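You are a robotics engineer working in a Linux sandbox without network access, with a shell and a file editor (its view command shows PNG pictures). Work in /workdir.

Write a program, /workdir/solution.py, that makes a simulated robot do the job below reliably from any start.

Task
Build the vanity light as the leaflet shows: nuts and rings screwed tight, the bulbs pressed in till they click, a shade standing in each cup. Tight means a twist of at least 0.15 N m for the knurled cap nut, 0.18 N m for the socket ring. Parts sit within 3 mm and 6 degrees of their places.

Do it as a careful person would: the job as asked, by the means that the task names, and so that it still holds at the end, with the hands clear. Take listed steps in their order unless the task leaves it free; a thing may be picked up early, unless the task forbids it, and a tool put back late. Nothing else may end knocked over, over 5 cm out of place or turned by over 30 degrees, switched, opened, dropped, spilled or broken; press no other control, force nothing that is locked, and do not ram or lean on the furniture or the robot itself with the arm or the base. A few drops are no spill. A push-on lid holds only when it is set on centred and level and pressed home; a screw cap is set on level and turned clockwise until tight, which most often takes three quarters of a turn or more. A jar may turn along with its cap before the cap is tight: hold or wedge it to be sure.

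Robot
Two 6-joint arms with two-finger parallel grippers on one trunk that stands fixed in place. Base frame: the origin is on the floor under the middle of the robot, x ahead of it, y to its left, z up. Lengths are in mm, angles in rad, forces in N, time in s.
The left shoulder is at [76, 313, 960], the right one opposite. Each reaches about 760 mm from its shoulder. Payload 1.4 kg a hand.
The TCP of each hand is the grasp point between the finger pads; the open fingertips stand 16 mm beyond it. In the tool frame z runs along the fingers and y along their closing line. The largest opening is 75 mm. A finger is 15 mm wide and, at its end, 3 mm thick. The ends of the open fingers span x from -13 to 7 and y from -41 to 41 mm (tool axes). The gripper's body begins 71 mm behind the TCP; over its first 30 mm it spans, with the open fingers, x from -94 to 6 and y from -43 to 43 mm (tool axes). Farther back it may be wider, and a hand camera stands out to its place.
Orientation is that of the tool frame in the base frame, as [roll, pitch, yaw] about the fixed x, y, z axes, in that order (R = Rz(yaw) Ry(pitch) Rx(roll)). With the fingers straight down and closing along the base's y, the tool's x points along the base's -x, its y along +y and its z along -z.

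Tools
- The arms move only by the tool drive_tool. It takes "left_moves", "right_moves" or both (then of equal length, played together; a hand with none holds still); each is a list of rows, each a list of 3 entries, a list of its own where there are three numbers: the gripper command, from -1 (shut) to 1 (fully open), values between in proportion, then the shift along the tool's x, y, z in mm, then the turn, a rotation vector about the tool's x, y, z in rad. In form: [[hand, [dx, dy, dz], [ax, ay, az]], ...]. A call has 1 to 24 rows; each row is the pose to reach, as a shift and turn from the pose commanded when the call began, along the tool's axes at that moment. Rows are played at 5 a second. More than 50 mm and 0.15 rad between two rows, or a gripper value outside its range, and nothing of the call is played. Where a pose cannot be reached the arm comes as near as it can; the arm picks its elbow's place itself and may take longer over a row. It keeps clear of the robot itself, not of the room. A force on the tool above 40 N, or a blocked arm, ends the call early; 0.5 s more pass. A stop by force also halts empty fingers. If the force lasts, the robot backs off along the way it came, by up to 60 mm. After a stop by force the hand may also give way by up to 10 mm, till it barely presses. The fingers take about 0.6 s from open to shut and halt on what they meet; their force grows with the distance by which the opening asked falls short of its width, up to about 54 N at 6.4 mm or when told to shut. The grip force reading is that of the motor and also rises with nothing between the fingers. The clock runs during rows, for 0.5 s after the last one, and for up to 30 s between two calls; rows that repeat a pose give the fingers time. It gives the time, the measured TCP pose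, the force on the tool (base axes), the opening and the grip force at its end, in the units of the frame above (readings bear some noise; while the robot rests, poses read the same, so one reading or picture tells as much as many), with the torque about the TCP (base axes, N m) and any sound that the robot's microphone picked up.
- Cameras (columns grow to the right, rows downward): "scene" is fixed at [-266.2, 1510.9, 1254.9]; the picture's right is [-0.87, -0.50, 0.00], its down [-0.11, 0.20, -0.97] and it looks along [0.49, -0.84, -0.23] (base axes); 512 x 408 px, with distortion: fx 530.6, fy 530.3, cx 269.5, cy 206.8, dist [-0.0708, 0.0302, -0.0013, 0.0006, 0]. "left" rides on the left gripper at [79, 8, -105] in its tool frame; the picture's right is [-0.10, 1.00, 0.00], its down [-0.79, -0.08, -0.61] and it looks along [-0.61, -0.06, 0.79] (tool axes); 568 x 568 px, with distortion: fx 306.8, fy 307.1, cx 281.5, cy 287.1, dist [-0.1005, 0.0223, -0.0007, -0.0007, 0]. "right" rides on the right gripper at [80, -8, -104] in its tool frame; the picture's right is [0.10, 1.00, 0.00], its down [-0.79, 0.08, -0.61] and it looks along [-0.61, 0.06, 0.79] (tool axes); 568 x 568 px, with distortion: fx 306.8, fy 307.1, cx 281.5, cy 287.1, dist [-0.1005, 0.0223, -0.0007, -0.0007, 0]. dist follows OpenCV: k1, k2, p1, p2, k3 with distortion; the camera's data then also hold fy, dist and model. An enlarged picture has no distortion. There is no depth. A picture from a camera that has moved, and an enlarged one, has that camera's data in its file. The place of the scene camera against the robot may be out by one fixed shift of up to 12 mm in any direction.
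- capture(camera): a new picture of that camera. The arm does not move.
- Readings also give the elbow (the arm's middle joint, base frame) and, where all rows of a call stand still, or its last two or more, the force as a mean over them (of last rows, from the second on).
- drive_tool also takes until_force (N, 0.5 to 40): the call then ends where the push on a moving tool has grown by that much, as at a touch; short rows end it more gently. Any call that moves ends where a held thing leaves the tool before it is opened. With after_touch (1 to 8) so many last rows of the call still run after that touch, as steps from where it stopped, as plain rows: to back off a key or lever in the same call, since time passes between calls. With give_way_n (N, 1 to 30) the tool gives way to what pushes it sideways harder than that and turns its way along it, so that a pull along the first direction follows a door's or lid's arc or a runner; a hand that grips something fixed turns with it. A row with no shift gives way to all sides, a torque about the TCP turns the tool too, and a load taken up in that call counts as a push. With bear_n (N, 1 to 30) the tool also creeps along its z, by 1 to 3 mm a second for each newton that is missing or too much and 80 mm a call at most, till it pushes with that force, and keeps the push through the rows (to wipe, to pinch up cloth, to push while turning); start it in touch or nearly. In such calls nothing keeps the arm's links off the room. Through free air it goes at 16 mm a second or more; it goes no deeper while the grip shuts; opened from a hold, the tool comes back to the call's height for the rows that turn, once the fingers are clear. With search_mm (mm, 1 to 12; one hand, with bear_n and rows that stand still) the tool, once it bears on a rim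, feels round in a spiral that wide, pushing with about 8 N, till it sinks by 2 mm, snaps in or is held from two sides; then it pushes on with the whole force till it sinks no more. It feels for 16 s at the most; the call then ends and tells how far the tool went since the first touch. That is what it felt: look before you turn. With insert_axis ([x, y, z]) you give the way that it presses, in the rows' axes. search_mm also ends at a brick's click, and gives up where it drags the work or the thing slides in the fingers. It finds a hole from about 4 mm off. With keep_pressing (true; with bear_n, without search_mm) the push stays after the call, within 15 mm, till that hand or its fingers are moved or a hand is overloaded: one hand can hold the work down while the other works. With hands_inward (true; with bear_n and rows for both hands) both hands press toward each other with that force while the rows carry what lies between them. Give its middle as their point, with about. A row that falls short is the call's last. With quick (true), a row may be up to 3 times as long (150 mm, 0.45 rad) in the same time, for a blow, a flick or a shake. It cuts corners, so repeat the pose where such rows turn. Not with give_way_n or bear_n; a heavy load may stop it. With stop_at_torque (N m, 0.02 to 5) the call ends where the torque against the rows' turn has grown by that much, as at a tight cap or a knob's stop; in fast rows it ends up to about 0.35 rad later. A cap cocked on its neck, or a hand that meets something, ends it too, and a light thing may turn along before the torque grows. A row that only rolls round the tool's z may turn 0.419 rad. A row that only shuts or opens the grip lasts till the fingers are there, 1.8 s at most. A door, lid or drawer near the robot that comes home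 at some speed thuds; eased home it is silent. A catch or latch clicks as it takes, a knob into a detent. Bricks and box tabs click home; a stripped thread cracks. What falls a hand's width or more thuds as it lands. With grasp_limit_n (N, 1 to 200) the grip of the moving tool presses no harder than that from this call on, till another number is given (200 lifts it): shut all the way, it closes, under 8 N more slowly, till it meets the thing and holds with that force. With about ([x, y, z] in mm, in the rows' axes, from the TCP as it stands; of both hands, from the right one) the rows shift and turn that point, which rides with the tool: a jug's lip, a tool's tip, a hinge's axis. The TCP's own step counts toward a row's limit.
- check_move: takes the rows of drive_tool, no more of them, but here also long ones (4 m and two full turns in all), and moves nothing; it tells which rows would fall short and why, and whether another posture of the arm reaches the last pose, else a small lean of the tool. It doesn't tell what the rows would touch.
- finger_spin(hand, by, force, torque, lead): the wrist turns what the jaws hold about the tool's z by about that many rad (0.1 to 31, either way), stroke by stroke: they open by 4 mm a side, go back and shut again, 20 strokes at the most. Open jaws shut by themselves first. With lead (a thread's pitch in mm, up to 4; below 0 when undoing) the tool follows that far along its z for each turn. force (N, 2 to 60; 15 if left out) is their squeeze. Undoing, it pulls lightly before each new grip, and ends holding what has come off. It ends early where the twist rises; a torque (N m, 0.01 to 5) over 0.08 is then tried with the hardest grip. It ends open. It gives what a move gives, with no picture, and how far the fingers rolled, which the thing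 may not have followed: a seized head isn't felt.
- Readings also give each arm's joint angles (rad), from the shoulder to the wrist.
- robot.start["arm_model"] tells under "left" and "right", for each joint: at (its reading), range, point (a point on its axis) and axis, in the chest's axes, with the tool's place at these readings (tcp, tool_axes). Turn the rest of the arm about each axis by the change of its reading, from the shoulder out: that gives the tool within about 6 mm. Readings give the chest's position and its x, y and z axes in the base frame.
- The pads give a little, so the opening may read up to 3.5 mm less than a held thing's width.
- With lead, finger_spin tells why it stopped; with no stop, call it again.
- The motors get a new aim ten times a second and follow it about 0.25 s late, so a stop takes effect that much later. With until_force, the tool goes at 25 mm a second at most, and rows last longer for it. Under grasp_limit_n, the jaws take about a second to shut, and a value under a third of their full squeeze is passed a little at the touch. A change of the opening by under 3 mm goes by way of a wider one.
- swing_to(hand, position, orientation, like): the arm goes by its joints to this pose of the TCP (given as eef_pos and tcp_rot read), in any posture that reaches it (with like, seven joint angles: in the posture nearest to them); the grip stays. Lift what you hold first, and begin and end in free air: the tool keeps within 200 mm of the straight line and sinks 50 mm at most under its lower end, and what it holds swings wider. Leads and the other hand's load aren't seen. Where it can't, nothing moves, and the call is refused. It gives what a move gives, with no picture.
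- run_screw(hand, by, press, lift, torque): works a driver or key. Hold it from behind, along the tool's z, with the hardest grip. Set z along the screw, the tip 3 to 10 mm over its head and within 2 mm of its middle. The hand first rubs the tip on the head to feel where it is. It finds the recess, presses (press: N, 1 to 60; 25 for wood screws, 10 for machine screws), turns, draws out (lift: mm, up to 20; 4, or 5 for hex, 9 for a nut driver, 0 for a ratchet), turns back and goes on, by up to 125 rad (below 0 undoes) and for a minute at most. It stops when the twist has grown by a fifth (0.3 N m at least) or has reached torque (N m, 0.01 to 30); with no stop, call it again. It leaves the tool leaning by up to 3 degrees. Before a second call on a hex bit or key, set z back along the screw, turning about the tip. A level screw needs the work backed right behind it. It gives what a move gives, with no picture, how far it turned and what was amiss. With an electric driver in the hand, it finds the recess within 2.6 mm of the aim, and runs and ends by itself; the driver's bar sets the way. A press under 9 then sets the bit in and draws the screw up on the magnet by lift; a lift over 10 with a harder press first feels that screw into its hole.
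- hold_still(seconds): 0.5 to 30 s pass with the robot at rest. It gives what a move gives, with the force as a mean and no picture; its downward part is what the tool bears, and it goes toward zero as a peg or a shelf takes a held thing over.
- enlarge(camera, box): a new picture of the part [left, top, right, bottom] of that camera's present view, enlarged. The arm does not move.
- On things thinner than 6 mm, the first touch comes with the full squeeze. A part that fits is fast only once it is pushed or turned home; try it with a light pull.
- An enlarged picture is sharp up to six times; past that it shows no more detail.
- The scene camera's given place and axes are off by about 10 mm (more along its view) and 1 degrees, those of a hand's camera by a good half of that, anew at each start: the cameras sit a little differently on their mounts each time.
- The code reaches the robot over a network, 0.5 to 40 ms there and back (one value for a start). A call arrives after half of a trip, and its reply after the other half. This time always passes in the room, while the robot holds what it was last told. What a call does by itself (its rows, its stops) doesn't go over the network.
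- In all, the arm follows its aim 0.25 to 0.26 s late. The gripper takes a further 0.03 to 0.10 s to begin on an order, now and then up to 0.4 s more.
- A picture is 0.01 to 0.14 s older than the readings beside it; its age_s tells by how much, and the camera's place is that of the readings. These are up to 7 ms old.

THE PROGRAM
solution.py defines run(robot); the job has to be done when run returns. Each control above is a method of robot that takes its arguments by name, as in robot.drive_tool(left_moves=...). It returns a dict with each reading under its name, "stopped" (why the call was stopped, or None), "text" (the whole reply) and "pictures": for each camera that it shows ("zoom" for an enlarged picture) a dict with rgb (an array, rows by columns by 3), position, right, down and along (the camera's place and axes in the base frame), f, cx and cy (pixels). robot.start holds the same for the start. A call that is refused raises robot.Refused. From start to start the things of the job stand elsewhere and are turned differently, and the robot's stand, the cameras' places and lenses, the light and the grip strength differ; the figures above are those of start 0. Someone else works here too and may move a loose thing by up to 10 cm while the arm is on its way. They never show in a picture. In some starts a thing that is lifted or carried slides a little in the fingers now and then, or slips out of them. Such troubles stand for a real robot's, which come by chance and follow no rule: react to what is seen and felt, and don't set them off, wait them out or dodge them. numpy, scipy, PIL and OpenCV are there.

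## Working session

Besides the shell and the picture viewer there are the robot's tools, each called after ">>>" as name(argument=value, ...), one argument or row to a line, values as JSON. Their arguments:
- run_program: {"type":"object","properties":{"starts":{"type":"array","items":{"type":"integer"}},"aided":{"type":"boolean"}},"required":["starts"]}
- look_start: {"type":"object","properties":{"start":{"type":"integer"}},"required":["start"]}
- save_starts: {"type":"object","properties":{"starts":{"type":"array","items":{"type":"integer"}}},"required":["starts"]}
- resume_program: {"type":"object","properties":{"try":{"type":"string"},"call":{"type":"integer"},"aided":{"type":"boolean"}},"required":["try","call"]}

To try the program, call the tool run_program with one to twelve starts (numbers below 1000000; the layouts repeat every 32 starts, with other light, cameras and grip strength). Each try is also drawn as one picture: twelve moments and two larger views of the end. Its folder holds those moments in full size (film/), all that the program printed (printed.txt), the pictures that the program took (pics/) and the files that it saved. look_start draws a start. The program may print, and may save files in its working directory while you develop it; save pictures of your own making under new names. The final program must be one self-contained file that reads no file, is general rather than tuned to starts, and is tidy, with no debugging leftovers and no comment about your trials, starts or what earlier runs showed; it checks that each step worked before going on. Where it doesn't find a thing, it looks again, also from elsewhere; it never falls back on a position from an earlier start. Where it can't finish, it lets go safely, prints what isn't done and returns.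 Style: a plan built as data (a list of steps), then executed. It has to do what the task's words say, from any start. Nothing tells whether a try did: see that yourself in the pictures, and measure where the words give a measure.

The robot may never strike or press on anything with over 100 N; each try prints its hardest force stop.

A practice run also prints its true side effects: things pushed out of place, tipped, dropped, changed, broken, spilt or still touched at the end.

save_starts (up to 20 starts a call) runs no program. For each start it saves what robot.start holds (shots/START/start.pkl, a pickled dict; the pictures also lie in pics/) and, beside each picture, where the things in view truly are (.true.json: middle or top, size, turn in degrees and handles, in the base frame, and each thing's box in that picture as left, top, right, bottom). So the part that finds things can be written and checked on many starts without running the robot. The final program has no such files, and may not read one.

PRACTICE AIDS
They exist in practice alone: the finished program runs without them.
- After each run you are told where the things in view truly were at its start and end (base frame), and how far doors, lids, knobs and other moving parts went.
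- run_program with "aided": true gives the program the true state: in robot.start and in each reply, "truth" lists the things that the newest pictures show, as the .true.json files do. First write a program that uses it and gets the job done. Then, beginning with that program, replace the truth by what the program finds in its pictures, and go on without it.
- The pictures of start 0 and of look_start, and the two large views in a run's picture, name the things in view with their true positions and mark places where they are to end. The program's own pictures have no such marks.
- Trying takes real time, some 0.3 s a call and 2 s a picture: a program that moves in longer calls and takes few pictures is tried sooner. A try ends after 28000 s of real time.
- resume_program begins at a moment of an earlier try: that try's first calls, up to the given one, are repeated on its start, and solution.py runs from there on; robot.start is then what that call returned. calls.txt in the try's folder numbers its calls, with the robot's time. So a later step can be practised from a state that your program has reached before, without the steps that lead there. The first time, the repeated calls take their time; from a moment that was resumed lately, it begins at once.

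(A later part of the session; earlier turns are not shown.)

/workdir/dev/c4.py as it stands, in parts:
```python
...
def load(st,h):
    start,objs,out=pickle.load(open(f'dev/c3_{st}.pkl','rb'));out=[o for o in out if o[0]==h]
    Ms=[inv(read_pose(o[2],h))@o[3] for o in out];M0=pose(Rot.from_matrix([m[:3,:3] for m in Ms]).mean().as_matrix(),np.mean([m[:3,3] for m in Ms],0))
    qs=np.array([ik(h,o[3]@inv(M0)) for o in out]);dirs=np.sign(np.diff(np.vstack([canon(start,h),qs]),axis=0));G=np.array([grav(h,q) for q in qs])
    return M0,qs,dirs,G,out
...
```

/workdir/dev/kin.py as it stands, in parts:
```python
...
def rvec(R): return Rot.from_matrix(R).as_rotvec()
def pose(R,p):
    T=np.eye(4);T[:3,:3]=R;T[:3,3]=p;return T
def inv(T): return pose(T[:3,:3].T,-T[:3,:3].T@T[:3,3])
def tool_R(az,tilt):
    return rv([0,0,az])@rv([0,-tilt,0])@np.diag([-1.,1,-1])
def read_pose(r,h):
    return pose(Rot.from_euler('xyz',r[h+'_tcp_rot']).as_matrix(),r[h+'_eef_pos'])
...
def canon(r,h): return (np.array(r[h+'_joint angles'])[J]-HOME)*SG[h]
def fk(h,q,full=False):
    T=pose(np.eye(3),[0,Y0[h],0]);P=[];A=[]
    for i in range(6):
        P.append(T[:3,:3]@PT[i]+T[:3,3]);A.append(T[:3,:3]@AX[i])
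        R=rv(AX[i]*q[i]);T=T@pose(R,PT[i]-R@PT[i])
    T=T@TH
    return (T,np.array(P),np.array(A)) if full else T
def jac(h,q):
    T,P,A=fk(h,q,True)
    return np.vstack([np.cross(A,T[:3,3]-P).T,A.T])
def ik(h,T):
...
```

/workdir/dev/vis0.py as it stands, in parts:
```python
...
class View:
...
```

View /workdir/start0/pics/000_scene.png

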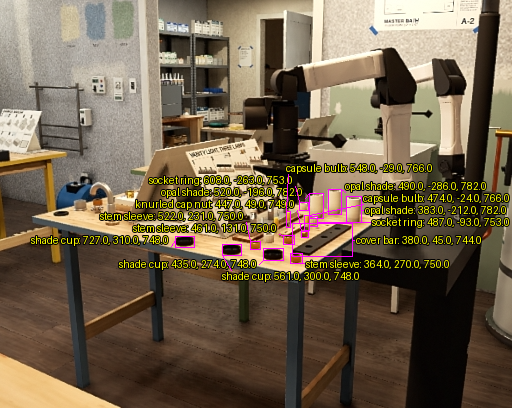

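```bash
cd /workdir; ls runs/007_start9 runs/007_start9/pics | head -40; ls runs/006_start8/pics; cat runs/007_start9/calls.txt | head -30; cat dev/tile.py; ls view; cat runs/007_start9/solution.py 2>/dev/null | tail -60
```

```text
runs/007_start9:
calls.txt
film
film.png
log.pkl
pics
printed.txt
solution.py

runs/007_start9/pics:
000_left.json
000_left.png
000_right.json
000_right.png
000_scene.json
000_scene.png
003_left.json
003_left.png
006_left.json
006_left.png
010_left.json
010_left.png
013_left.json
013_left.png
017_left.json
017_left.png
020_left.json
020_left.png
023_left.json
023_left.png
027_left.json
027_left.png
030_left.json
030_left.png
034_left.json
034_left.png
037_left.json
037_left.png
040_left.json
040_left.png
000_left.json
000_left.png
000_right.json
000_right.png
000_scene.json
000_scene.png
001_zoom.json
001_zoom.png
002_zoom.json
002_zoom.png
003_zoom.json
003_zoom.png
004_zoom.json
004_zoom.png
005_zoom.json
005_zoom.png
006_zoom.json
006_zoom.png
007_zoom.json
007_zoom.png
008_zoom.json
008_zoom.png
009_zoom.json
009_zoom.png
010_zoom.json
010_zoom.png
011_zoom.json
011_zoom.png
012_zoom.json
012_zoom.png
013_zoom.json
013_zoom.png
014_zoom.json
014_zoom.png
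015_zoom.json
015_zoom.png
016_zoom.json
016_zoom.png
1 1.2 s swing_to
2 2.2 s hold_still
3 2.2 s capture
4 3.3 s swing_to
5 4.3 s hold_still
6 4.3 s capture
7 5.2 s swing_to
8 6.2 s hold_still
9 6.2 s capture
10 7.1 s swing_to
11 8.1 s hold_still
12 8.1 s capture
13 9.2 s swing_to
14 10.2 s hold_still
15 10.2 s capture
16 11.3 s swing_to
17 12.4 s hold_still
18 12.4 s capture
19 13.5 s swing_to
20 14.5 s hold_still
21 14.5 s capture
22 15.6 s swing_to
23 16.6 s hold_still
24 16.6 s capture
25 17.9 s swing_to
26 18.9 s hold_still
27 18.9 s capture
28 20.0 s swing_to
29 21.0 s hold_still
30 21.0 s capture
import sys,cv2,numpy as np
# usage: tile.py out cols size files...
out=sys.argv[1];cols=int(sys.argv[2]);size=int(sys.argv[3]);fs=sys.argv[4:]
ims=[]
for f in fs:
    im=cv2.imread(f);s=size/max(im.shape[:2])
    im=cv2.resize(im,None,fx=s,fy=s,interpolation=cv2.INTER_CUBIC if s>1 else cv2.INTER_AREA)
    cv2.putText(im,f.split('/')[-1][:-4],(3,14),0,0.5,(0,255,255),1)
    ims.append(im)
H=max(i.shape[0] for i in ims);W=max(i.shape[1] for i in ims)
rows=(len(ims)+cols-1)//cols
M=np.zeros((rows*H,cols*W,3),np.uint8)
for k,im in enumerate(ims):
    r,c=divmod(k,cols);M[r*H:r*H+im.shape[0],c*W:c*W+im.shape[1]]=im
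cv2.imwrite(out,M)
g14.png
g15.png
g2.png
g8.png
m.png
m2.png
def rvec(R): return Rot.from_matrix(R).as_rotvec()
def pose(R,p):
    T=np.eye(4);T[:3,:3]=R;T[:3,3]=p;return T
def inv(T): return pose(T[:3,:3].T,-T[:3,:3].T@T[:3,3])
def tool_R(az,tilt):
    return rv([0,0,az])@rv([0,-tilt,0])@np.diag([-1.,1,-1])
def read_pose(r,h):
    return pose(Rot.from_euler('xyz',r[h+'_tcp_rot']).as_matrix(),r[h+'_eef_pos'])
J=[0,1,3,4,5,6]
# canonical joints: yaw about +z, three pitches about +y, wrist swing about +x, roll about +z
HOME=np.array([0,0,np.pi/2,np.pi/2,np.pi/2,0])
PT=np.array([[60,0,919],[80,0,960],[80,0,1224],[325,0,1284],[325,0,1210],[325,0,1210.]])
AX=np.array([[0,0,1],[0,1,0],[0,1,0],[0,1,0],[1,0,0],[0,0,1.]])
TH=pose(np.diag([-1.,1,-1]),[281,0,1043.7])
SG={'left':np.array([-1,1,1,1,1,1.]),'right':np.array([1,1,1,1,-1,-1.])}
Y0={'left':300.,'right':-300.}
def canon(r,h): return (np.array(r[h+'_joint angles'])[J]-HOME)*SG[h]
def fk(h,q,full=False):
    T=pose(np.eye(3),[0,Y0[h],0]);P=[];A=[]
    for i in range(6):
        P.append(T[:3,:3]@PT[i]+T[:3,3]);A.append(T[:3,:3]@AX[i])
        R=rv(AX[i]*q[i]);T=T@pose(R,PT[i]-R@PT[i])
    T=T@TH
    return (T,np.array(P),np.array(A)) if full else T
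def jac(h,q):
    T,P,A=fk(h,q,True)
    return np.vstack([np.cross(A,T[:3,3]-P).T,A.T])
def ik(h,T):
    R=T[:3,:3];W=T[:3,3]-R@[44,0,166.3]-[60,Y0[h],960]
    q1=np.arctan2(W[1],W[0]);M=rv([0,0,-q1])@R@TH[:3,:3]
    # M = Ry(p) Rx(q5) Rz(q6)
    q5=-np.arcsin(M[1,2]);p=np.arctan2(M[0,2],M[2,2]);q6=np.arctan2(M[1,0],M[1,1])
    x=np.hypot(W[0],W[1])-20+74*np.sin(p);z=W[2]+74*np.cos(p)
    a,b=264.,np.hypot(245,60);c=(x*x+z*z-a*a-b*b)/(2*a*b)
    if abs(c)>1: return None
    e=np.arccos(c);q2=np.arctan2(x,z)-np.arctan2(b*np.sin(e),a+b*np.cos(e))
    q3=e-np.arctan2(245,60)
    return np.array([q1,q2,q3,p-q2-q3,q5,q6])
import pickle,time,os
def run(robot):
    log=[];rng=np.random.default_rng(1);bx=robot.start['truth'][0]['centre'][0]+220;by=robot.start['truth'][0]['centre'][1]
    for h,sg in (('left',1),('right',-1)):
        n=0
        def snap(tag):
            r=robot.hold_still(seconds=0.5);c=robot.capture(camera=h);r.pop('text');log.append((h,tag,r,c['pictures'][h]))
        while n<30:
            p=np.array([rng.uniform(350,bx),by+sg*rng.uniform(-60,260),rng.uniform(890,950)]);az=np.arctan2(by-p[1],bx+100-p[0])+rng.uniform(-.9,.9)
            T=pose(tool_R(az,rng.uniform(-.3,.85)),p);q=ik(h,T)
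            if q is None or q[2]<-.85 or q[3]>-.08 or q[3]<-2.5 or abs(q[5])>1.9 or abs(q[4])>1.3: continue
            try: robot.swing_to(hand=h,position=p.tolist(),orientation=Rot.from_matrix(T[:3,:3]).as_euler('xyz').tolist())
            except robot.Refused as e: continue
            n+=1;snap('swing')
        T=pose(tool_R(-sg*.4,.55),[bx-60,by+sg*80,900]);q0=ik(h,T)
        robot.swing_to(hand=h,position=T[:3,3].tolist(),orientation=Rot.from_matrix(T[:3,:3]).as_euler('xyz').tolist());snap('swing')
        u=np.array([.7,1.5,-1.5,2,2,2.5])*0.01
        for k in (2,3,2,1,0,-1,-2,-3,-2,-1,0,1,2,3):
            G=fk(h,q0+k*u);D=inv(T)@G;T=G
            robot.drive_tool(**{h+'_moves':[[1,(D[:3,3]*a).tolist(),(rvec(D[:3,:3])*a).tolist()] for a in (.34,.67,1)]});snap('step')
        robot.swing_to(hand=h,position=[280,sg*440,990],orientation=[np.pi,0,np.pi])
    pickle.dump((robot.start,log),open('log.pkl','wb'))
```

```bash
cd /workdir; python3 - <<'E'
import json,glob
for s in range(16):
    f=glob.glob(f'shots/{s}/pics/*scene.true.json')+glob.glob(f'shots/{s}/*scene.true.json')
    print(s,f)
    break
E
ls shots/0 shots/0/*
```

```text
0 ['shots/0/pics/000_scene.true.json']
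shots/0/start.pkl

shots/0:
pics
start.pkl

shots/0/pics:
000_left.json
000_left.png
000_left.true.json
000_right.json
000_right.png
000_right.true.json
000_scene.json
000_scene.png
000_scene.true.json
```

```bash
cd /workdir; python3 dev/tile.py view/m.png 3 568 runs/007_start9/pics/0{03,06,10,13,17,20}_left.png; python3 dev/tile.py view/m2.png 3 512 runs/006_start8/pics/00{1,2,3,4,5,6}_zoom.png; python3 - <<'E'
import json,glob
for s in range(16):
    d=json.load(open(f'shots/{s}/pics/000_scene.true.json'))
    d=d if isinstance(d,list) else d.get('things',d)
    print(s,' '.join('%s(%d,%d%s)'%({'cover bar':'BAR','stem sleeve':'sl','shade cup':'cu','opal shade':'sh','knurled cap nut':'nu','socket ring':'ri','capsule bulb':'bu'}[t['name']],t['centre'][0],t['centre'][1],(',%d'%t['yaw']) if t['name'] in('capsule bulb','cover bar') else '') for t in d))
E
```

```text
0 BAR(380,45,-90) sl(364,270) cu(435,274) sh(520,-196) sl(461,131) cu(561,300) sh(383,-212) sl(522,231) cu(727,310) sh(490,-286) nu(447,49) nu(394,-282) ri(608,-263) bu(548,-29,-46) ri(487,-93) bu(474,-24,168)
1 BAR(272,16,-90) sl(303,248) cu(349,80) sh(266,-196) sl(354,321) cu(432,359) sh(471,-213) sl(512,359) cu(621,361) sh(708,-204) nu(362,203) nu(346,-48) ri(433,41) bu(237,226,110) ri(411,-35) bu(247,287,-65)
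2 BAR(311,-72,-90) sl(464,122) cu(336,181) sh(354,-361) sl(423,180) cu(490,229) sh(405,-282) sl(397,-34) cu(557,145) sh(692,-353) nu(379,59) nu(510,-293) ri(455,-187) bu(344,-298,-115) ri(390,-199) bu(297,-300,-137)
3 BAR(368,14,-87) sl(503,117) cu(401,312) sh(368,-206) sl(442,121) cu(506,192) sh(473,-256) sl(555,266) cu(685,299) sh(587,-258) nu(530,-20) nu(671,-292) ri(443,-62) bu(632,-77,-83) ri(546,-177) bu(430,-188,149)
4 BAR(328,-80,-90) sl(399,144) cu(321,211) sh(421,-349) sl(412,45) cu(455,210) sh(501,-326) sl(342,139) cu(561,164) sh(697,-382) nu(628,177) nu(347,-315) ri(437,-199) bu(561,-294,16) ri(340,-379) bu(410,-253,179)
5 BAR(328,-30,-90) sl(340,243) cu(407,77) sh(372,-275) sl(398,3) cu(466,178) sh(504,-279) sl(527,251) cu(741,267) sh(585,-287) nu(404,179) nu(694,-311) ri(461,-186) bu(495,-133,144) ri(413,-124) bu(492,-43,60)
6 BAR(320,18,-92) sl(421,198) cu(411,294) sh(334,-223) sl(279,282) cu(689,299) sh(485,-270) sl(486,0) cu(590,293) sh(567,-254) nu(402,108) nu(407,-251) ri(425,-204) bu(507,233,138) ri(454,-105) bu(326,241,-7)
7 BAR(362,-94,-91) sl(488,120) cu(483,199) sh(437,-401) sl(538,-11) cu(585,182) sh(539,-348) sl(429,-103) cu(752,201) sh(452,-250) nu(437,64) nu(428,-312) ri(433,-41) bu(549,-166,-112) ri(352,-341) bu(530,-102,-112)
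8 BAR(319,-30,-86) sl(511,263) cu(330,230) sh(455,-335) sl(405,131) cu(425,254) sh(308,-327) sl(409,69) cu(636,227) sh(587,-340) nu(462,185) nu(386,-256) ri(381,-318) bu(475,72,157) ri(304,-256) bu(449,-141,-162)
9 BAR(369,-19,-88) sl(362,201) cu(435,238) sh(489,-228) sl(454,146) cu(523,249) sh(536,-304) sl(447,-51) cu(627,245) sh(613,-264) nu(433,13) nu(680,-300) ri(458,-308) bu(456,64,-91) ri(463,-155) bu(614,179,-80)
10 BAR(327,-79,-91) sl(386,127) cu(445,191) sh(329,-374) sl(334,189) cu(543,197) sh(442,-272) sl(308,124) cu(472,31) sh(571,-366) nu(306,237) nu(405,20) ri(496,-378) bu(492,-40,-61) ri(444,-196) bu(563,111,-80)
11 BAR(271,-105,-90) sl(270,152) cu(336,152) sh(350,-259) cu(422,136) sh(358,-364) sl(395,54) cu(529,180) sh(488,-373) nu(433,-112) nu(374,-428) ri(273,-399) bu(428,-198,103) ri(253,-324) bu(342,-116,-30) ri(357,-10)
12 BAR(309,-40,-89) sl(676,221) cu(377,246) sh(377,-289) sl(472,82) cu(478,236) sh(449,-164) sl(343,164) cu(575,248) sh(511,-298) nu(475,161) nu(371,55) ri(696,-296) bu(584,-16,-170) ri(406,113) bu(436,-243,160)
13 BAR(371,-99,-90) sl(467,222) cu(372,211) sh(432,-365) sl(404,115) cu(530,182) sh(511,-301) sl(498,56) cu(619,222) sh(735,-337) nu(522,105) nu(442,12) ri(436,-112) ri(457,-183) bu(590,-316,-21) ri(341,-335)
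14 BAR(424,-3,-90) sl(566,180) cu(414,260) sh(544,-197) sl(492,-124) cu(633,252) sh(770,-302) sl(496,73) cu(741,241) sh(635,-258) nu(490,293) nu(480,-260) ri(571,-333) bu(497,-49,142) ri(537,-279) bu(444,-329,115)
15 BAR(323,12,-88) sl(421,192) cu(322,254) sh(485,-241) sl(395,119) cu(424,292) sh(599,-268) sl(498,224) cu(621,295) sh(569,-194) nu(686,300) nu(539,-318) ri(417,-140) bu(490,-46,93) ri(304,-237) bu(457,143,133)
```

View /workdir/view/m.png

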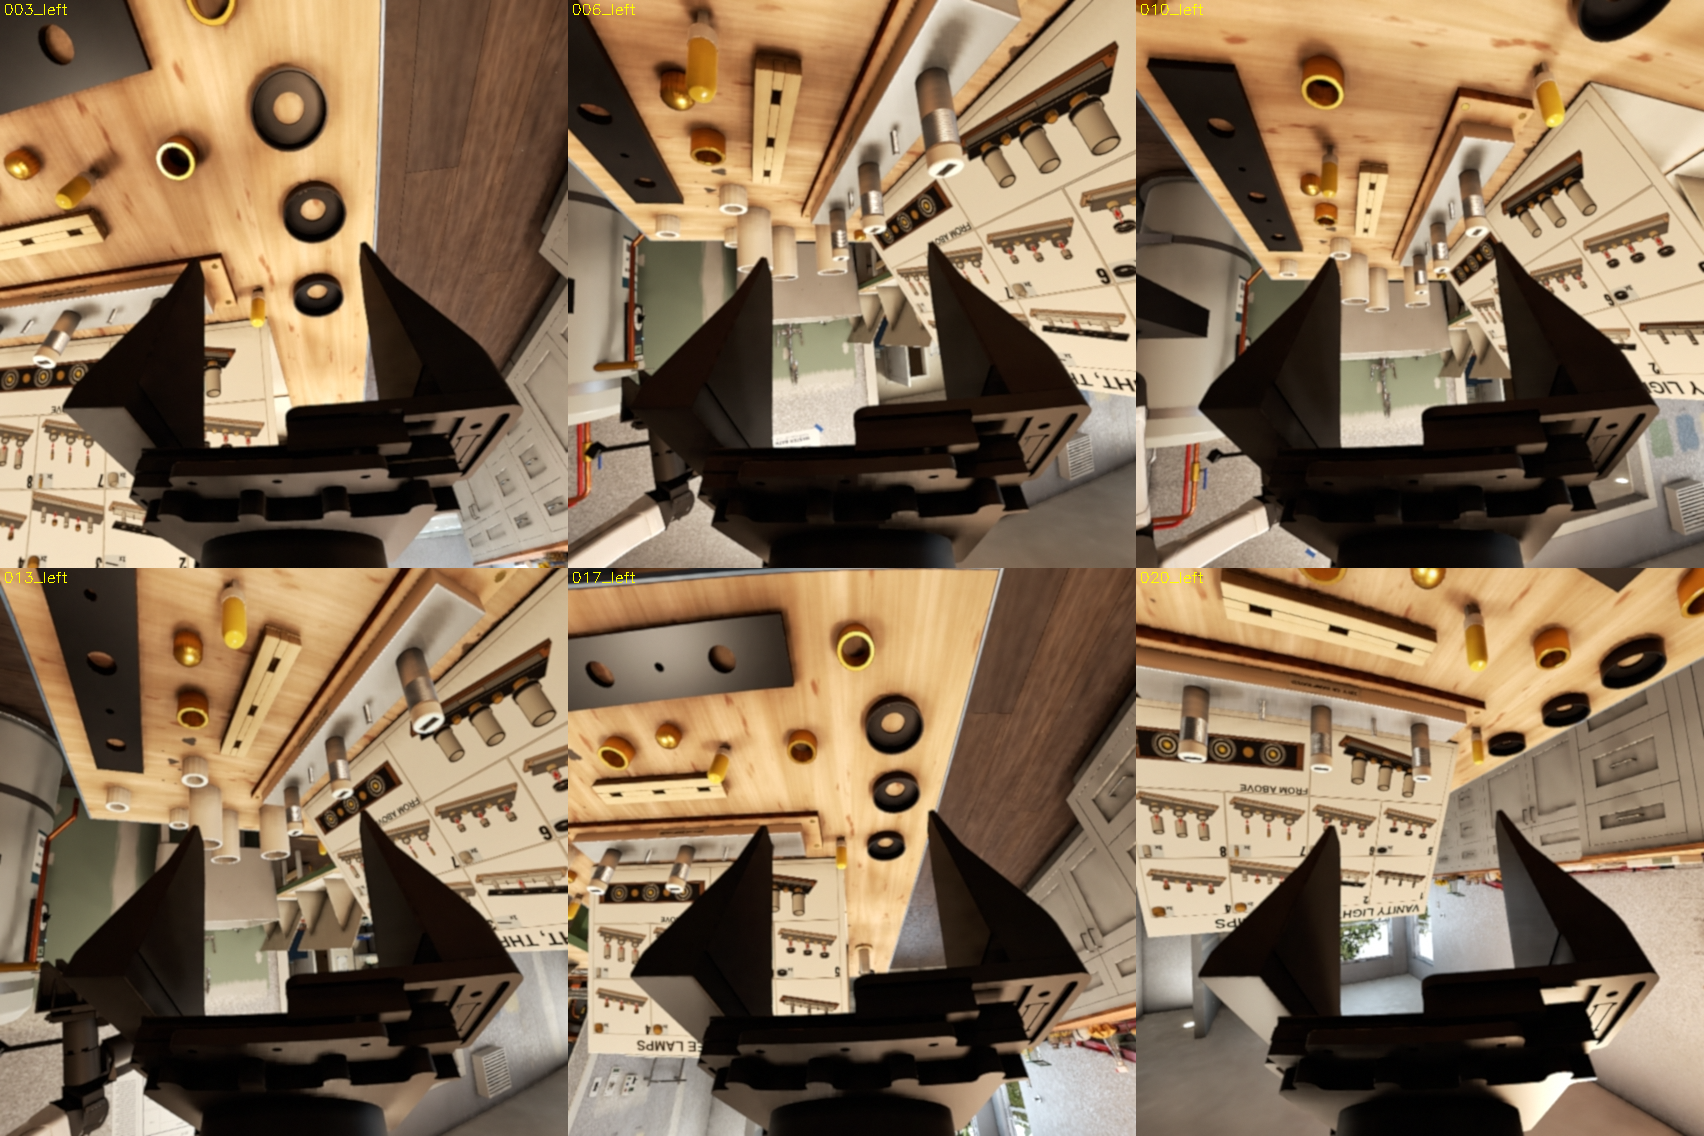

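View /workdir/view/m2.png

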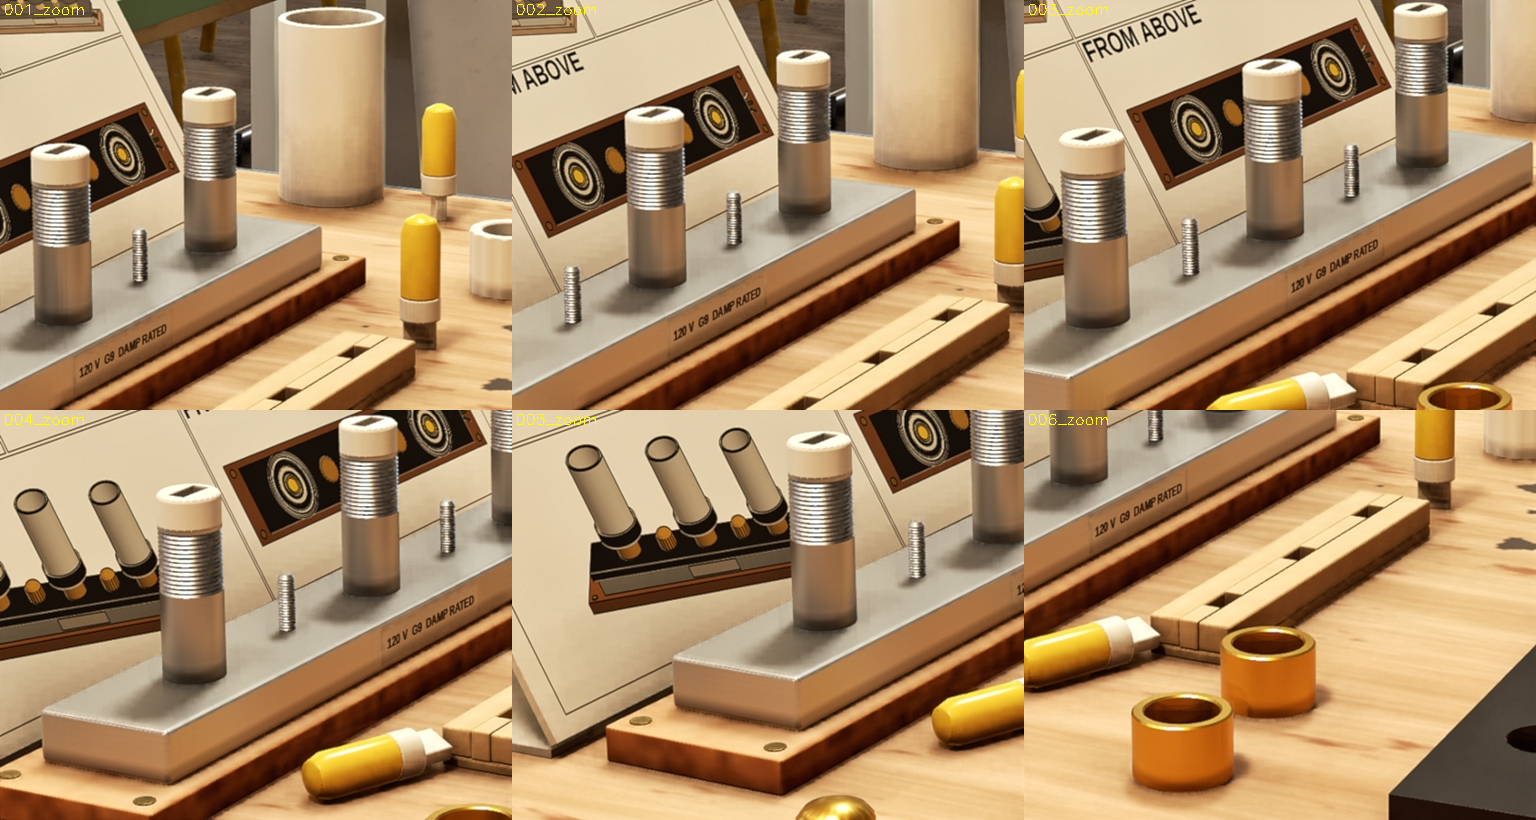

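```bash
cd /workdir; cat > dev/k1.py <<'E'
import pickle,sys
sys.path.insert(0,'dev')
from kin import *
np.set_printoptions(precision=3,suppress=True,linewidth=180)
for st in (9,2):
  start,log=pickle.load(open(f'runs/007_start{st}/log.pkl','rb'))
  for h,sg in (('left',1),('right',-1)):
    bx=start['truth'][0]['centre'][0]+220;by=start['truth'][0]['centre'][1]
    T=pose(tool_R(-sg*.4,.55),[bx-60,by+sg*80,900]);q0=ik(h,T);u=np.array([.7,1.5,-1.5,2,2,2.5])*0.01
    L=[l for l in log if l[0]==h and l[1]=='step'];E=[];TAU=[]
    for k,l in zip((2,3,2,1,0,-1,-2,-3,-2,-1,0,1,2,3),L):
        r=l[2];q=ik(h,read_pose(r,h));Jm=jac(h,q);Jm[:3]/=1000
        tau=Jm.T@np.r_[r[h+'_mean force'],r[h+'_wrist_torque']];E.append(q0+k*u-q);TAU.append(tau)
    E=np.array(E);TAU=np.array(TAU)
    print(st,h,'kp',np.array([np.polyfit(E[:,j],TAU[:,j],1)[0] for j in range(6)]),'off',np.array([np.polyfit(E[:,j],TAU[:,j],1)[1] for j in range(6)]))
  print(np.c_[E*1000,TAU])
print(start['arm_model']['left'])
E
python3 dev/k1.py; python3 - <<'E'
import pickle
d=pickle.load(open('/workdir/dev/g3.pkl','rb'));print(d[0]);print(d[1][2])
E
```

```text
9 left kp [ -30.103   28.47  -121.786   89.214   -5.919   -3.969] off [ 0.06   0.305 -0.297  0.058  0.01  -0.02 ]
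9 right kp [ -44.988   28.116 -113.744  101.263  -10.183   -3.444] off [-0.03   0.331  0.005  0.314  0.027 -0.018]
[[  0.982  22.08  -17.41    8.827  12.49   10.604  -0.19    1.119   2.466   1.8    -0.108  -0.032]
 [  5.642  24.065 -21.874  15.268  14.564  11.118  -0.305   0.943   2.336   1.739  -0.12   -0.053]
 [  0.422  10.849  -8.123  -4.133  -3.952  -9.288  -0.043   0.166   0.615   0.518  -0.014   0.05 ]
 [ -2.581  -5.558   9.468 -14.442  -9.104 -10.517   0.237  -0.239  -0.347  -0.186   0.065   0.061]
 [ -7.881 -20.772  16.73  -13.96   -5.939 -10.905   0.326  -0.576  -1.668  -1.261   0.125   0.025]
 [ -7.976 -33.653  18.596 -16.051 -10.616 -15.199   0.291  -0.647  -2.203  -1.726   0.149   0.013]
 [ -6.606 -32.495  17.592 -16.862 -11.097 -14.392   0.218  -0.584  -2.154  -1.71    0.128   0.019]
 [ -7.342 -30.783  13.283 -14.77   -7.27  -10.806   0.351  -0.543  -2.022  -1.585   0.174  -0.022]
 [ -0.914 -15.973  -2.698   5.776   7.705   9.676   0.133   0.201  -0.221  -0.308   0.038  -0.086]
 [  0.793  -1.168 -12.808   5.122  11.744   8.506  -0.303   1.042   1.648   1.003  -0.129  -0.023]
 [  5.541  13.337 -24.148  15.669  11.868  10.072  -0.309   1.085   2.037   1.373  -0.123  -0.083]
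 [  4.27   21.209 -14.422   8.215  14.383  13.159  -0.273   0.935   2.278   1.649  -0.127  -0.04 ]
 [  5.426  22.77  -17.994  10.797  14.694   9.397  -0.168   0.775   2.29    1.755  -0.103  -0.052]
 [  4.317  21.849 -19.522  13.869  10.303  10.484  -0.114   0.842   2.22    1.675  -0.083  -0.076]]
2 left kp [ -13.589   27.347 -116.852   92.227   -5.488   -8.334] off [-0.006  0.286 -0.413 -0.154  0.001  0.006]
2 right kp [ -31.724   20.634 -100.192   64.651   -8.408   -3.881] off [-0.038  0.255 -0.041  0.142 -0.012  0.   ]
[[  4.554  17.023 -17.481  13.407  14.174   8.325  -0.253   0.693   1.91    1.247  -0.102  -0.043]
 [  4.947  18.014 -16.201  14.332  11.284   6.744  -0.131   0.575   1.777   1.191  -0.088  -0.062]
 [  0.109   4.378  -1.424  -5.339  -5.519 -12.192  -0.117   0.183   0.384   0.237  -0.06    0.067]
 [ -3.076 -10.187  12.72  -18.24  -12.756 -13.121   0.142  -0.276  -0.796  -0.533   0.077   0.054]
 [ -6.906 -23.696  13.897 -14.678  -7.179  -9.147   0.103  -0.441  -1.738  -1.204   0.058   0.053]
 [ -6.287 -24.26   11.308 -15.654 -11.048 -11.822   0.264  -0.178  -1.396  -1.037   0.127   0.047]
 [ -4.942 -23.622   9.542 -11.065 -10.908 -11.203   0.197  -0.007  -1.004  -0.749   0.078   0.032]
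 [ -6.324 -24.263  13.05  -17.083 -14.265  -7.314   0.25   -0.161  -1.298  -0.952   0.138   0.008]
 [ -3.375  -9.518  -3.302   4.574   4.372  11.041  -0.12    0.121  -0.09   -0.144  -0.012  -0.021]
 [  1.814   4.055 -15.352  16.274  14.374   9.89   -0.232   0.472   1.078   0.632  -0.131  -0.035]
 [  6.375  16.833 -18.797  14.459  10.967  13.121  -0.29    0.772   2.095   1.341  -0.136  -0.005]
 [  7.076  18.528 -18.337  14.17    9.602  13.128  -0.179   0.668   1.909   1.246  -0.114  -0.04 ]
 [  6.897  20.044 -21.074  15.648  10.337  10.71   -0.208   0.643   1.875   1.237  -0.108  -0.065]
 [  6.561  18.699 -18.155  14.8    11.967  14.883  -0.2     0.543   1.688   1.127  -0.108  -0.076]]
{'at': [0.53215, 0.25499, 0.0, 1.47882, 1.40778, 1.56905, 0.52342], 'range': [[-2.58309, 3.01942], [-1.53589, 2.05949], [0.0, 0.0], [0.03491, 3.05433], [-1.53589, 1.53589], [0.03491, 3.10669], [-2.05949, 2.05949]], 'point': [[60.0, 300.0, -40.9], [77.2, 289.8, 0.0], [77.2, 289.8, 0.0], [134.6, 256.0, 255.5], [351.3, 128.4, 274.9], [385.4, 108.4, 200.9], [351.3, 128.4, 165.6]], 'axis': [[0.0, 0.0, -1.0], [0.5074, 0.8617, 0.0], [0.0, 0.0, 0.0], [0.5074, 0.8617, 0.0], [0.5074, 0.8617, 0.0], [0.8617, -0.5074, 0.0], [0.0008, 0.0015, 1.0]], 'slides': [False, False, False, False, False, False, False], 'tcp': [307.2, 128.6, 34.6], 'tool_axes': [[-1.0, 0.0088, 0.0008], [0.0088, 1.0, -0.0015], [-0.0008, -0.0015, -1.0]]}
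{'sl_ro': np.float64(14.876662764659622), 'sl_ri': np.float64(11.262074768206357), 'sl_h': np.float64(19.636143365988506), 'cu_ro': np.float64(28.351677548027887), 'cu_ri': np.float64(28.40994610010554), 'cu_h': np.float64(15.844150716555749), 'cu_f': np.float64(3.8338379790442456), 'cu_rh': np.float64(11.313427080282784), 'ri_ro': np.float64(16.154498669902694), 'ri_ri': np.float64(10.834667015533643), 'ri_h': np.float64(25.61029696534182), 'nu_r': np.float64(11.383912007624788), 'nu_z': np.float64(12.413032681372199), 'nu_d': np.float64(6.900564418320401), 'sh_ro': np.float64(24.535234924105733), 'sh_ri': np.float64(20.810942826717834), 'sh_h': np.float64(84.58592282406855), 'bu_a': np.float64(6.319330780820177), 'bu_b': np.float64(2.167914702000627), 'bu_z1': np.float64(12.265419188488911), 'bu_rc': np.float64(7.856591491173299), 'bu_z2': np.float64(20.97086773917911), 'bu_r': np.float64(7.638477214783795), 'bu_z3': np.float64(45.9011683802519), 'bu_d': np.float64(7.426060556859179), 'ba_l': np.float64(165.045689130838), 'ba_w': np.float64(27.929635315391728), 'ba_h': np.float64(8.804613922788207), 'ba_r': np.float64(11.190784052524833), 'ba_rs': np.float64(3.8247075783939284), 'pitch': np.float64(110.15823813601642), 'bo_l': np.float64(181.96717362375114), 'bo_w': np.float64(34.00858923787739), 'bo_h': np.float64(11.303121609804421), 'pa_l': np.float64(159.6907773094731), 'pa_w': np.float64(24.446932417218783), 'pa_h': np.float64(29.114368938350594), 'so_r': np.float64(10.40403105525618), 'so_h': np.float64(91.40717405410678), 'ca_r': np.float64(10.489366183982586), 'ca_z': np.float64(80.00000000002186), 'st_r': np.float64(2.8311623210433976), 'st_h': np.float64(49.47158274072829), 'slot_l': np.float64(6.049482061016145), 'slot_w': np.float64(2.6824329154801405), 'ra_l':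 np.float64(77.99497977892179), 'ra_w': np.float64(14.924824726550602), 'ra_h': np.float64(12.726678606119496), 'ra_p': np.float64(50.0), 'ra_a': np.float64(7.0), 'ra_b': np.float64(3.3)}
(array([[-9.31453254e-01, -1.06399300e-01,  3.47956929e-01,
         7.01663079e+01],
       [-3.63767431e-01,  2.93990128e-01, -8.83879551e-01,
         6.83861605e+02],
       [-8.25173692e-03, -9.49867882e-01, -3.12542662e-01,
         1.14964455e+03],
       [ 0.00000000e+00,  0.00000000e+00,  0.00000000e+00,
         1.00000000e+00]]), [['bar', array([[ 5.96963526e-03,  9.99982182e-01,  0.00000000e+00,
         3.10773329e+02],
       [-9.99982182e-01,  5.96963526e-03,  0.00000000e+00,
        -7.19452870e+01],
       [ 0.00000000e+00,  0.00000000e+00,  1.00000000e+00,
         7.40000000e+02],
       [ 0.00000000e+00,  0.00000000e+00,  0.00000000e+00,
         1.00000000e+00]])], ['sleeve', array([[ 4.84809619e-01,  8.74619708e-01,  0.00000000e+00,
         4.64006494e+02],
       [-8.74619708e-01,  4.84809619e-01,  0.00000000e+00,
         1.21980119e+02],
       [ 0.00000000e+00,  0.00000000e+00,  1.00000000e+00,
         7.40000000e+02],
       [ 0.00000000e+00,  0.00000000e+00,  0.00000000e+00,
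         1.00000000e+00]])], ['cup', array([[ 2.92371696e-01,  9.56304759e-01,  0.00000000e+00,
         3.36408238e+02],
       [-9.56304759e-01,  2.92371696e-01,  0.00000000e+00,
         1.81080046e+02],
       [ 0.00000000e+00,  0.00000000e+00,  1.00000000e+00,
         7.40000000e+02],
       [ 0.00000000e+00,  0.00000000e+00,  0.00000000e+00,
         1.00000000e+00]])], ['shade', array([[-3.42020161e-01, -9.39692615e-01,  0.00000000e+00,
         3.54003130e+02],
       [ 9.39692615e-01, -3.42020161e-01,  0.00000000e+00,
        -3.61021747e+02],
       [ 0.00000000e+00,  0.00000000e+00,  1.00000000e+00,
         7.40000000e+02],
       [ 0.00000000e+00,  0.00000000e+00,  0.00000000e+00,
         1.00000000e+00]])], ['sleeve', array([[ 6.29320392e-01, -7.77145961e-01,  0.00000000e+00,
         4.22884024e+02],
       [ 7.77145961e-01,  6.29320392e-01,  0.00000000e+00,
         1.79980950e+02],
       [ 0.00000000e+00,  0.00000000e+00,  1.00000000e+00,
         7.40000000e+02],
       [ 0.00000000e+00,  0.00000000e+00,  0.00000000e+00,
         1.00000000e+00]])], ['cup', array([[-9.97564050e-01, -6.97564721e-02,  0.00000000e+00,
         4.90007960e+02],
       [ 6.97564721e-02, -9.97564050e-01,  0.00000000e+00,
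         2.29006629e+02],
       [ 0.00000000e+00,  0.00000000e+00,  1.00000000e+00,
         7.40000000e+02],
       [ 0.00000000e+00,  0.00000000e+00,  0.00000000e+00,
         1.00000000e+00]])], ['shade', array([[-9.87688343e-01, -1.56434452e-01,  0.00000000e+00,
         4.05232097e+02],
       [ 1.56434452e-01, -9.87688343e-01,  0.00000000e+00,
        -2.81971160e+02],
       [ 0.00000000e+00,  0.00000000e+00,  1.00000000e+00,
         7.40000000e+02],
       [ 0.00000000e+00,  0.00000000e+00,  0.00000000e+00,
         1.00000000e+00]])], ['sleeve', array([[ 8.48048096e-01,  5.29919264e-01,  0.00000000e+00,
         3.96846596e+02],
       [-5.29919264e-01,  8.48048096e-01,  0.00000000e+00,
        -3.40891426e+01],
       [ 0.00000000e+00,  0.00000000e+00,  1.00000000e+00,
         7.40000000e+02],
       [ 0.00000000e+00,  0.00000000e+00,  0.00000000e+00,
         1.00000000e+00]])], ['cup', array([[-1.04528463e-01,  9.94521895e-01,  0.00000000e+00,
         5.57000000e+02],
       [-9.94521895e-01, -1.04528463e-01,  0.00000000e+00,
         1.45000000e+02],
       [ 0.00000000e+00,  0.00000000e+00,  1.00000000e+00,
         7.40000000e+02],
       [ 0.00000000e+00,  0.00000000e+00,  0.00000000e+00,
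         1.00000000e+00]])], ['shade', array([[-8.74619702e-01, -4.84809630e-01,  0.00000000e+00,
         6.91945886e+02],
       [ 4.84809630e-01, -8.74619702e-01,  0.00000000e+00,
        -3.53016632e+02],
       [ 0.00000000e+00,  0.00000000e+00,  1.00000000e+00,
         7.40000000e+02],
       [ 0.00000000e+00,  0.00000000e+00,  0.00000000e+00,
         1.00000000e+00]])], ['nut', array([[-5.87785247e-01, -8.09016999e-01,  0.00000000e+00,
         3.78899656e+02],
       [ 8.09016999e-01, -5.87785247e-01,  0.00000000e+00,
         5.89208218e+01],
       [ 0.00000000e+00,  0.00000000e+00,  1.00000000e+00,
         7.40000000e+02],
       [ 0.00000000e+00,  0.00000000e+00,  0.00000000e+00,
         1.00000000e+00]])], ['nut', array([[-5.59192899e-01, -8.29037576e-01,  0.00000000e+00,
         5.10204485e+02],
       [ 8.29037576e-01, -5.59192899e-01,  0.00000000e+00,
        -2.92912351e+02],
       [ 0.00000000e+00,  0.00000000e+00,  1.00000000e+00,
         7.40000000e+02],
       [ 0.00000000e+00,  0.00000000e+00,  0.00000000e+00,
         1.00000000e+00]])], ['ring', array([[-2.07911696e-01, -9.78147600e-01,  0.00000000e+00,
         4.54794204e+02],
       [ 9.78147600e-01, -2.07911696e-01,  0.00000000e+00,
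        -1.87026799e+02],
       [ 0.00000000e+00,  0.00000000e+00,  1.00000000e+00,
         7.40000000e+02],
       [ 0.00000000e+00,  0.00000000e+00,  0.00000000e+00,
         1.00000000e+00]])], ['bulb', array([[-4.22358616e-01,  9.06428817e-01,  0.00000000e+00,
         3.43952056e+02],
       [-9.06428817e-01, -4.22358616e-01,  0.00000000e+00,
        -2.98024442e+02],
       [ 0.00000000e+00,  0.00000000e+00,  1.00000000e+00,
         7.40000000e+02],
       [ 0.00000000e+00,  0.00000000e+00,  0.00000000e+00,
         1.00000000e+00]])], ['ring', array([[-9.90268070e-01,  1.39173093e-01,  0.00000000e+00,
         3.90015604e+02],
       [-1.39173093e-01, -9.90268070e-01,  0.00000000e+00,
        -1.98922851e+02],
       [ 0.00000000e+00,  0.00000000e+00,  1.00000000e+00,
         7.40000000e+02],
       [ 0.00000000e+00,  0.00000000e+00,  0.00000000e+00,
         1.00000000e+00]])], ['bulb', array([[-7.31382457e-01,  6.81967522e-01,  0.00000000e+00,
         2.97026802e+02],
       [-6.81967522e-01, -7.31382457e-01,  0.00000000e+00,
        -3.00038537e+02],
       [ 0.00000000e+00,  0.00000000e+00,  1.00000000e+00,
         7.40000000e+02],
       [ 0.00000000e+00,  0.00000000e+00,  0.00000000e+00,
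         1.00000000e+00]])], ['base', array([[ 7.91148777e-04,  9.99999687e-01,  0.00000000e+00,
         5.40714272e+02],
       [-9.99999687e-01,  7.91148777e-04,  0.00000000e+00,
        -8.13778681e+01],
       [ 0.00000000e+00,  0.00000000e+00,  1.00000000e+00,
         7.40000000e+02],
       [ 0.00000000e+00,  0.00000000e+00,  0.00000000e+00,
         1.00000000e+00]])], ['rack', array([[ 1.70296126e-03,  9.99998550e-01,  0.00000000e+00,
         4.50794103e+02],
       [-9.99998550e-01,  1.70296126e-03,  0.00000000e+00,
        -8.19234952e+01],
       [ 0.00000000e+00,  0.00000000e+00,  1.00000000e+00,
         7.40000000e+02],
       [ 0.00000000e+00,  0.00000000e+00,  0.00000000e+00,
         1.00000000e+00]])]])
```

```bash
cd /workdir; python3 dev/tile.py view/m.png 3 640 shots/{2,8,9,14,15,5}/pics/000_scene.png
```

```text
(no output)
```

View /workdir/view/m.png

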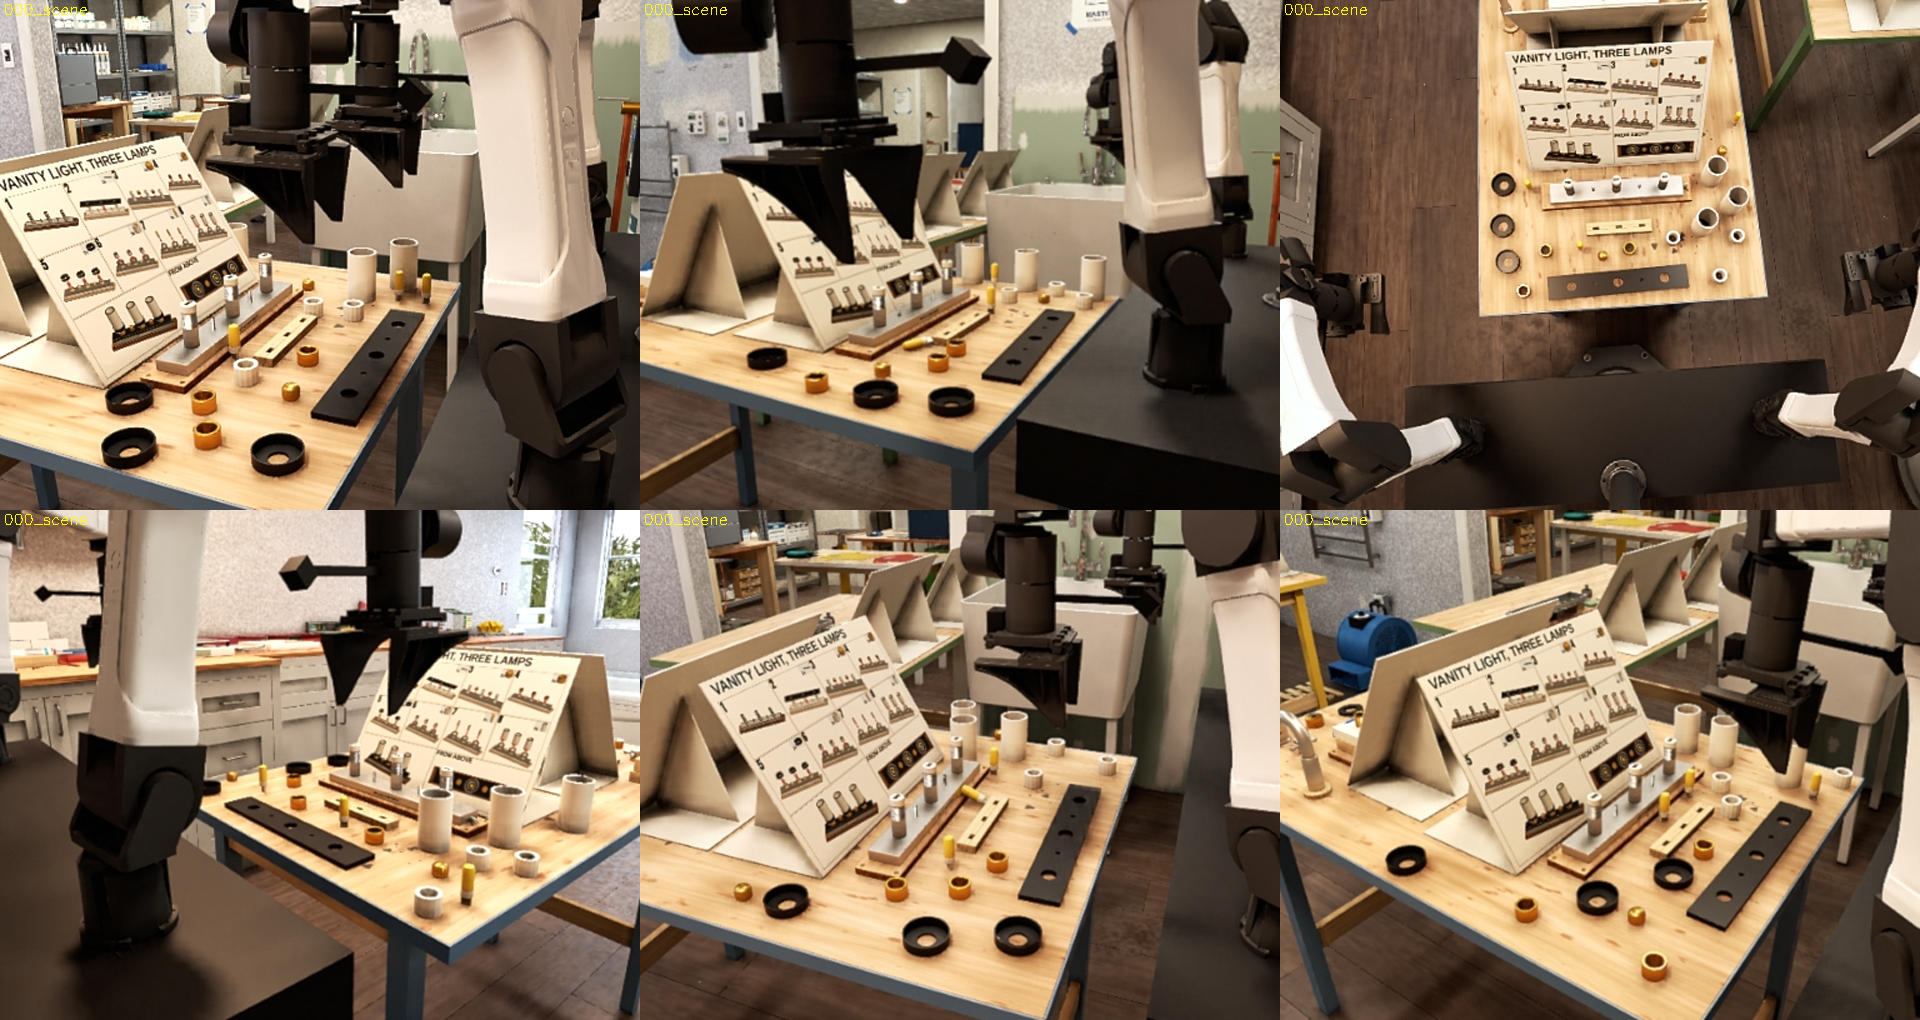

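```bash
cd /workdir; cat > dev/k2.py <<'E'
from gfit import *
G=pickle.load(open('dev/g3.pkl','rb'))[1]
def ray(st,u):
    v=View(pickle.load(open(f'shots/{st}/start.pkl','rb'))['pictures']['scene']);Tc=G[st][0];b=[o[1] for o in G[st][1] if o[0]=='base'][0][:3,3]
    return Tc[:3,3]-b,Tc[:3,:3]@v.ray([(np.array(u)+.5)/1.25-.5])[0],b
def onz(st,u,z=0):
    o,d,b=ray(st,u);return o+d*(z-o[2])/d[2]
def tri(*a):
    A=0;B=0
    for st,u in a:
        o,d,_=ray(st,u);d/=np.linalg.norm(d);M=np.eye(3)-np.outer(d,d);A=A+M;B=B+M@o
    return np.linalg.solve(A,B)
print('BL',onz(2,(108,386)),onz(8,(186,352)),onz(15,(178,366)),'BR',onz(14,(521,312)))
print('TR',tri((2,(184,137)),(14,(577,145))),tri((15,(200,106)),(14,(577,145))))
o,d,_=ray(15,(59,173));print('TL',[o+d*(z-o[2])/d[2] for z in (200,220,240)])
print('table',onz(2,(459,283)),onz(8,(334,453)),onz(14,(447,438)),onz(15,(496,247)),onz(8,(478,298)))
print('stand back',onz(15,(70,339)),onz(8,(75,322)))
for z in (140,153): print('slab',[onz(14,(352,456),z)+ray(14,(0,0))[2],onz(8,(376,421),z)+ray(8,(0,0))[2]])
E
python3 dev/k2.py 2>&1 || (cd /workdir; PYTHONPATH=dev python3 dev/k2.py)
```

```text
BL [ 72.22 200.09   0.  ] [ 52.08 180.55   0.  ] [ 80.59 204.38   0.  ] BR [  93.05 -199.63    0.  ]
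TR [ 207.11 -208.54  266.64] [ 255.84 -185.84  266.32]
TL [array([381.32,  52.09, 200.  ]), array([332.19,  99.75, 220.  ]), array([283.06, 147.4 , 240.  ])]
table [-277.22 -335.89    0.  ] [-281.33  341.28    0.  ] [-284.35 -340.02    0.  ] [-277.75 -340.41    0.  ] [-278.87 -324.23    0.  ]
stand back [271.78 203.98   0.  ] [328.01 156.34   0.  ]
slab [array([ 131.05, -465.96,  880.  ]), array([145.55, 476.72, 880.  ])]
slab [array([ 119.02, -478.96,  893.  ]), array([136.15, 500.  , 893.  ])]
```

```bash
cd /workdir; cat > dev/k3.py <<'E'
from c4 import *
np.set_printoptions(precision=2,suppress=True)
for st in (9,2):
  for h in ('left','right'):
    M0,qs,dirs,G,out=load(st,h)
    qa=np.array([canon(o[2],h) for o in out]);qp=np.array([ik(h,read_pose(o[2],h)) for o in out])
    print(st,h,'ang-cam',(qa-qs).std(0)*1e3,'pose-cam',(qp-qs).std(0)*1e3,'ang-pose',(qa-qp).std(0)*1e3,(qa-qp).mean(0)*1e3)
    E=np.array([inv(read_pose(o[2],h))@o[3]@inv(M0) for o in out]);print('   pose vs cam',E[:,:3,3].std(0),rvec(E[:,:3,:3]).std(0)*1e3)
    E=np.array([inv(fk(h,canon(o[2],h)))@o[3]@inv(M0) for o in out]);print('   ang vs cam',E[:,:3,3].std(0),rvec(E[:,:3,:3]).std(0)*1e3,E[:,:3,3].mean(0))
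r=out[3][2];print({k:v for k,v in r.items() if k.startswith('right') or k in('t','stopped')})
start,log=pickle.load(open('runs/007_start9/log.pkl','rb'));print({k:v for k,v in log[3][3].items() if k!='rgb'})
E
PYTHONPATH=dev python3 dev/k3.py
```

```text
Traceback (most recent call last):
  File "/workdir/dev/k3.py", line 1, in <module>
    from c4 import *
  File "/workdir/dev/c4.py", line 1, in <module>
    from gfit import *
  File "/workdir/dev/gfit.py", line 3, in <module>
    from vis0 import *
  File "/workdir/dev/vis0.py", line 1, in <module>
    import numpy as np, cv2
ModuleNotFoundError: No module named 'cv2'
```

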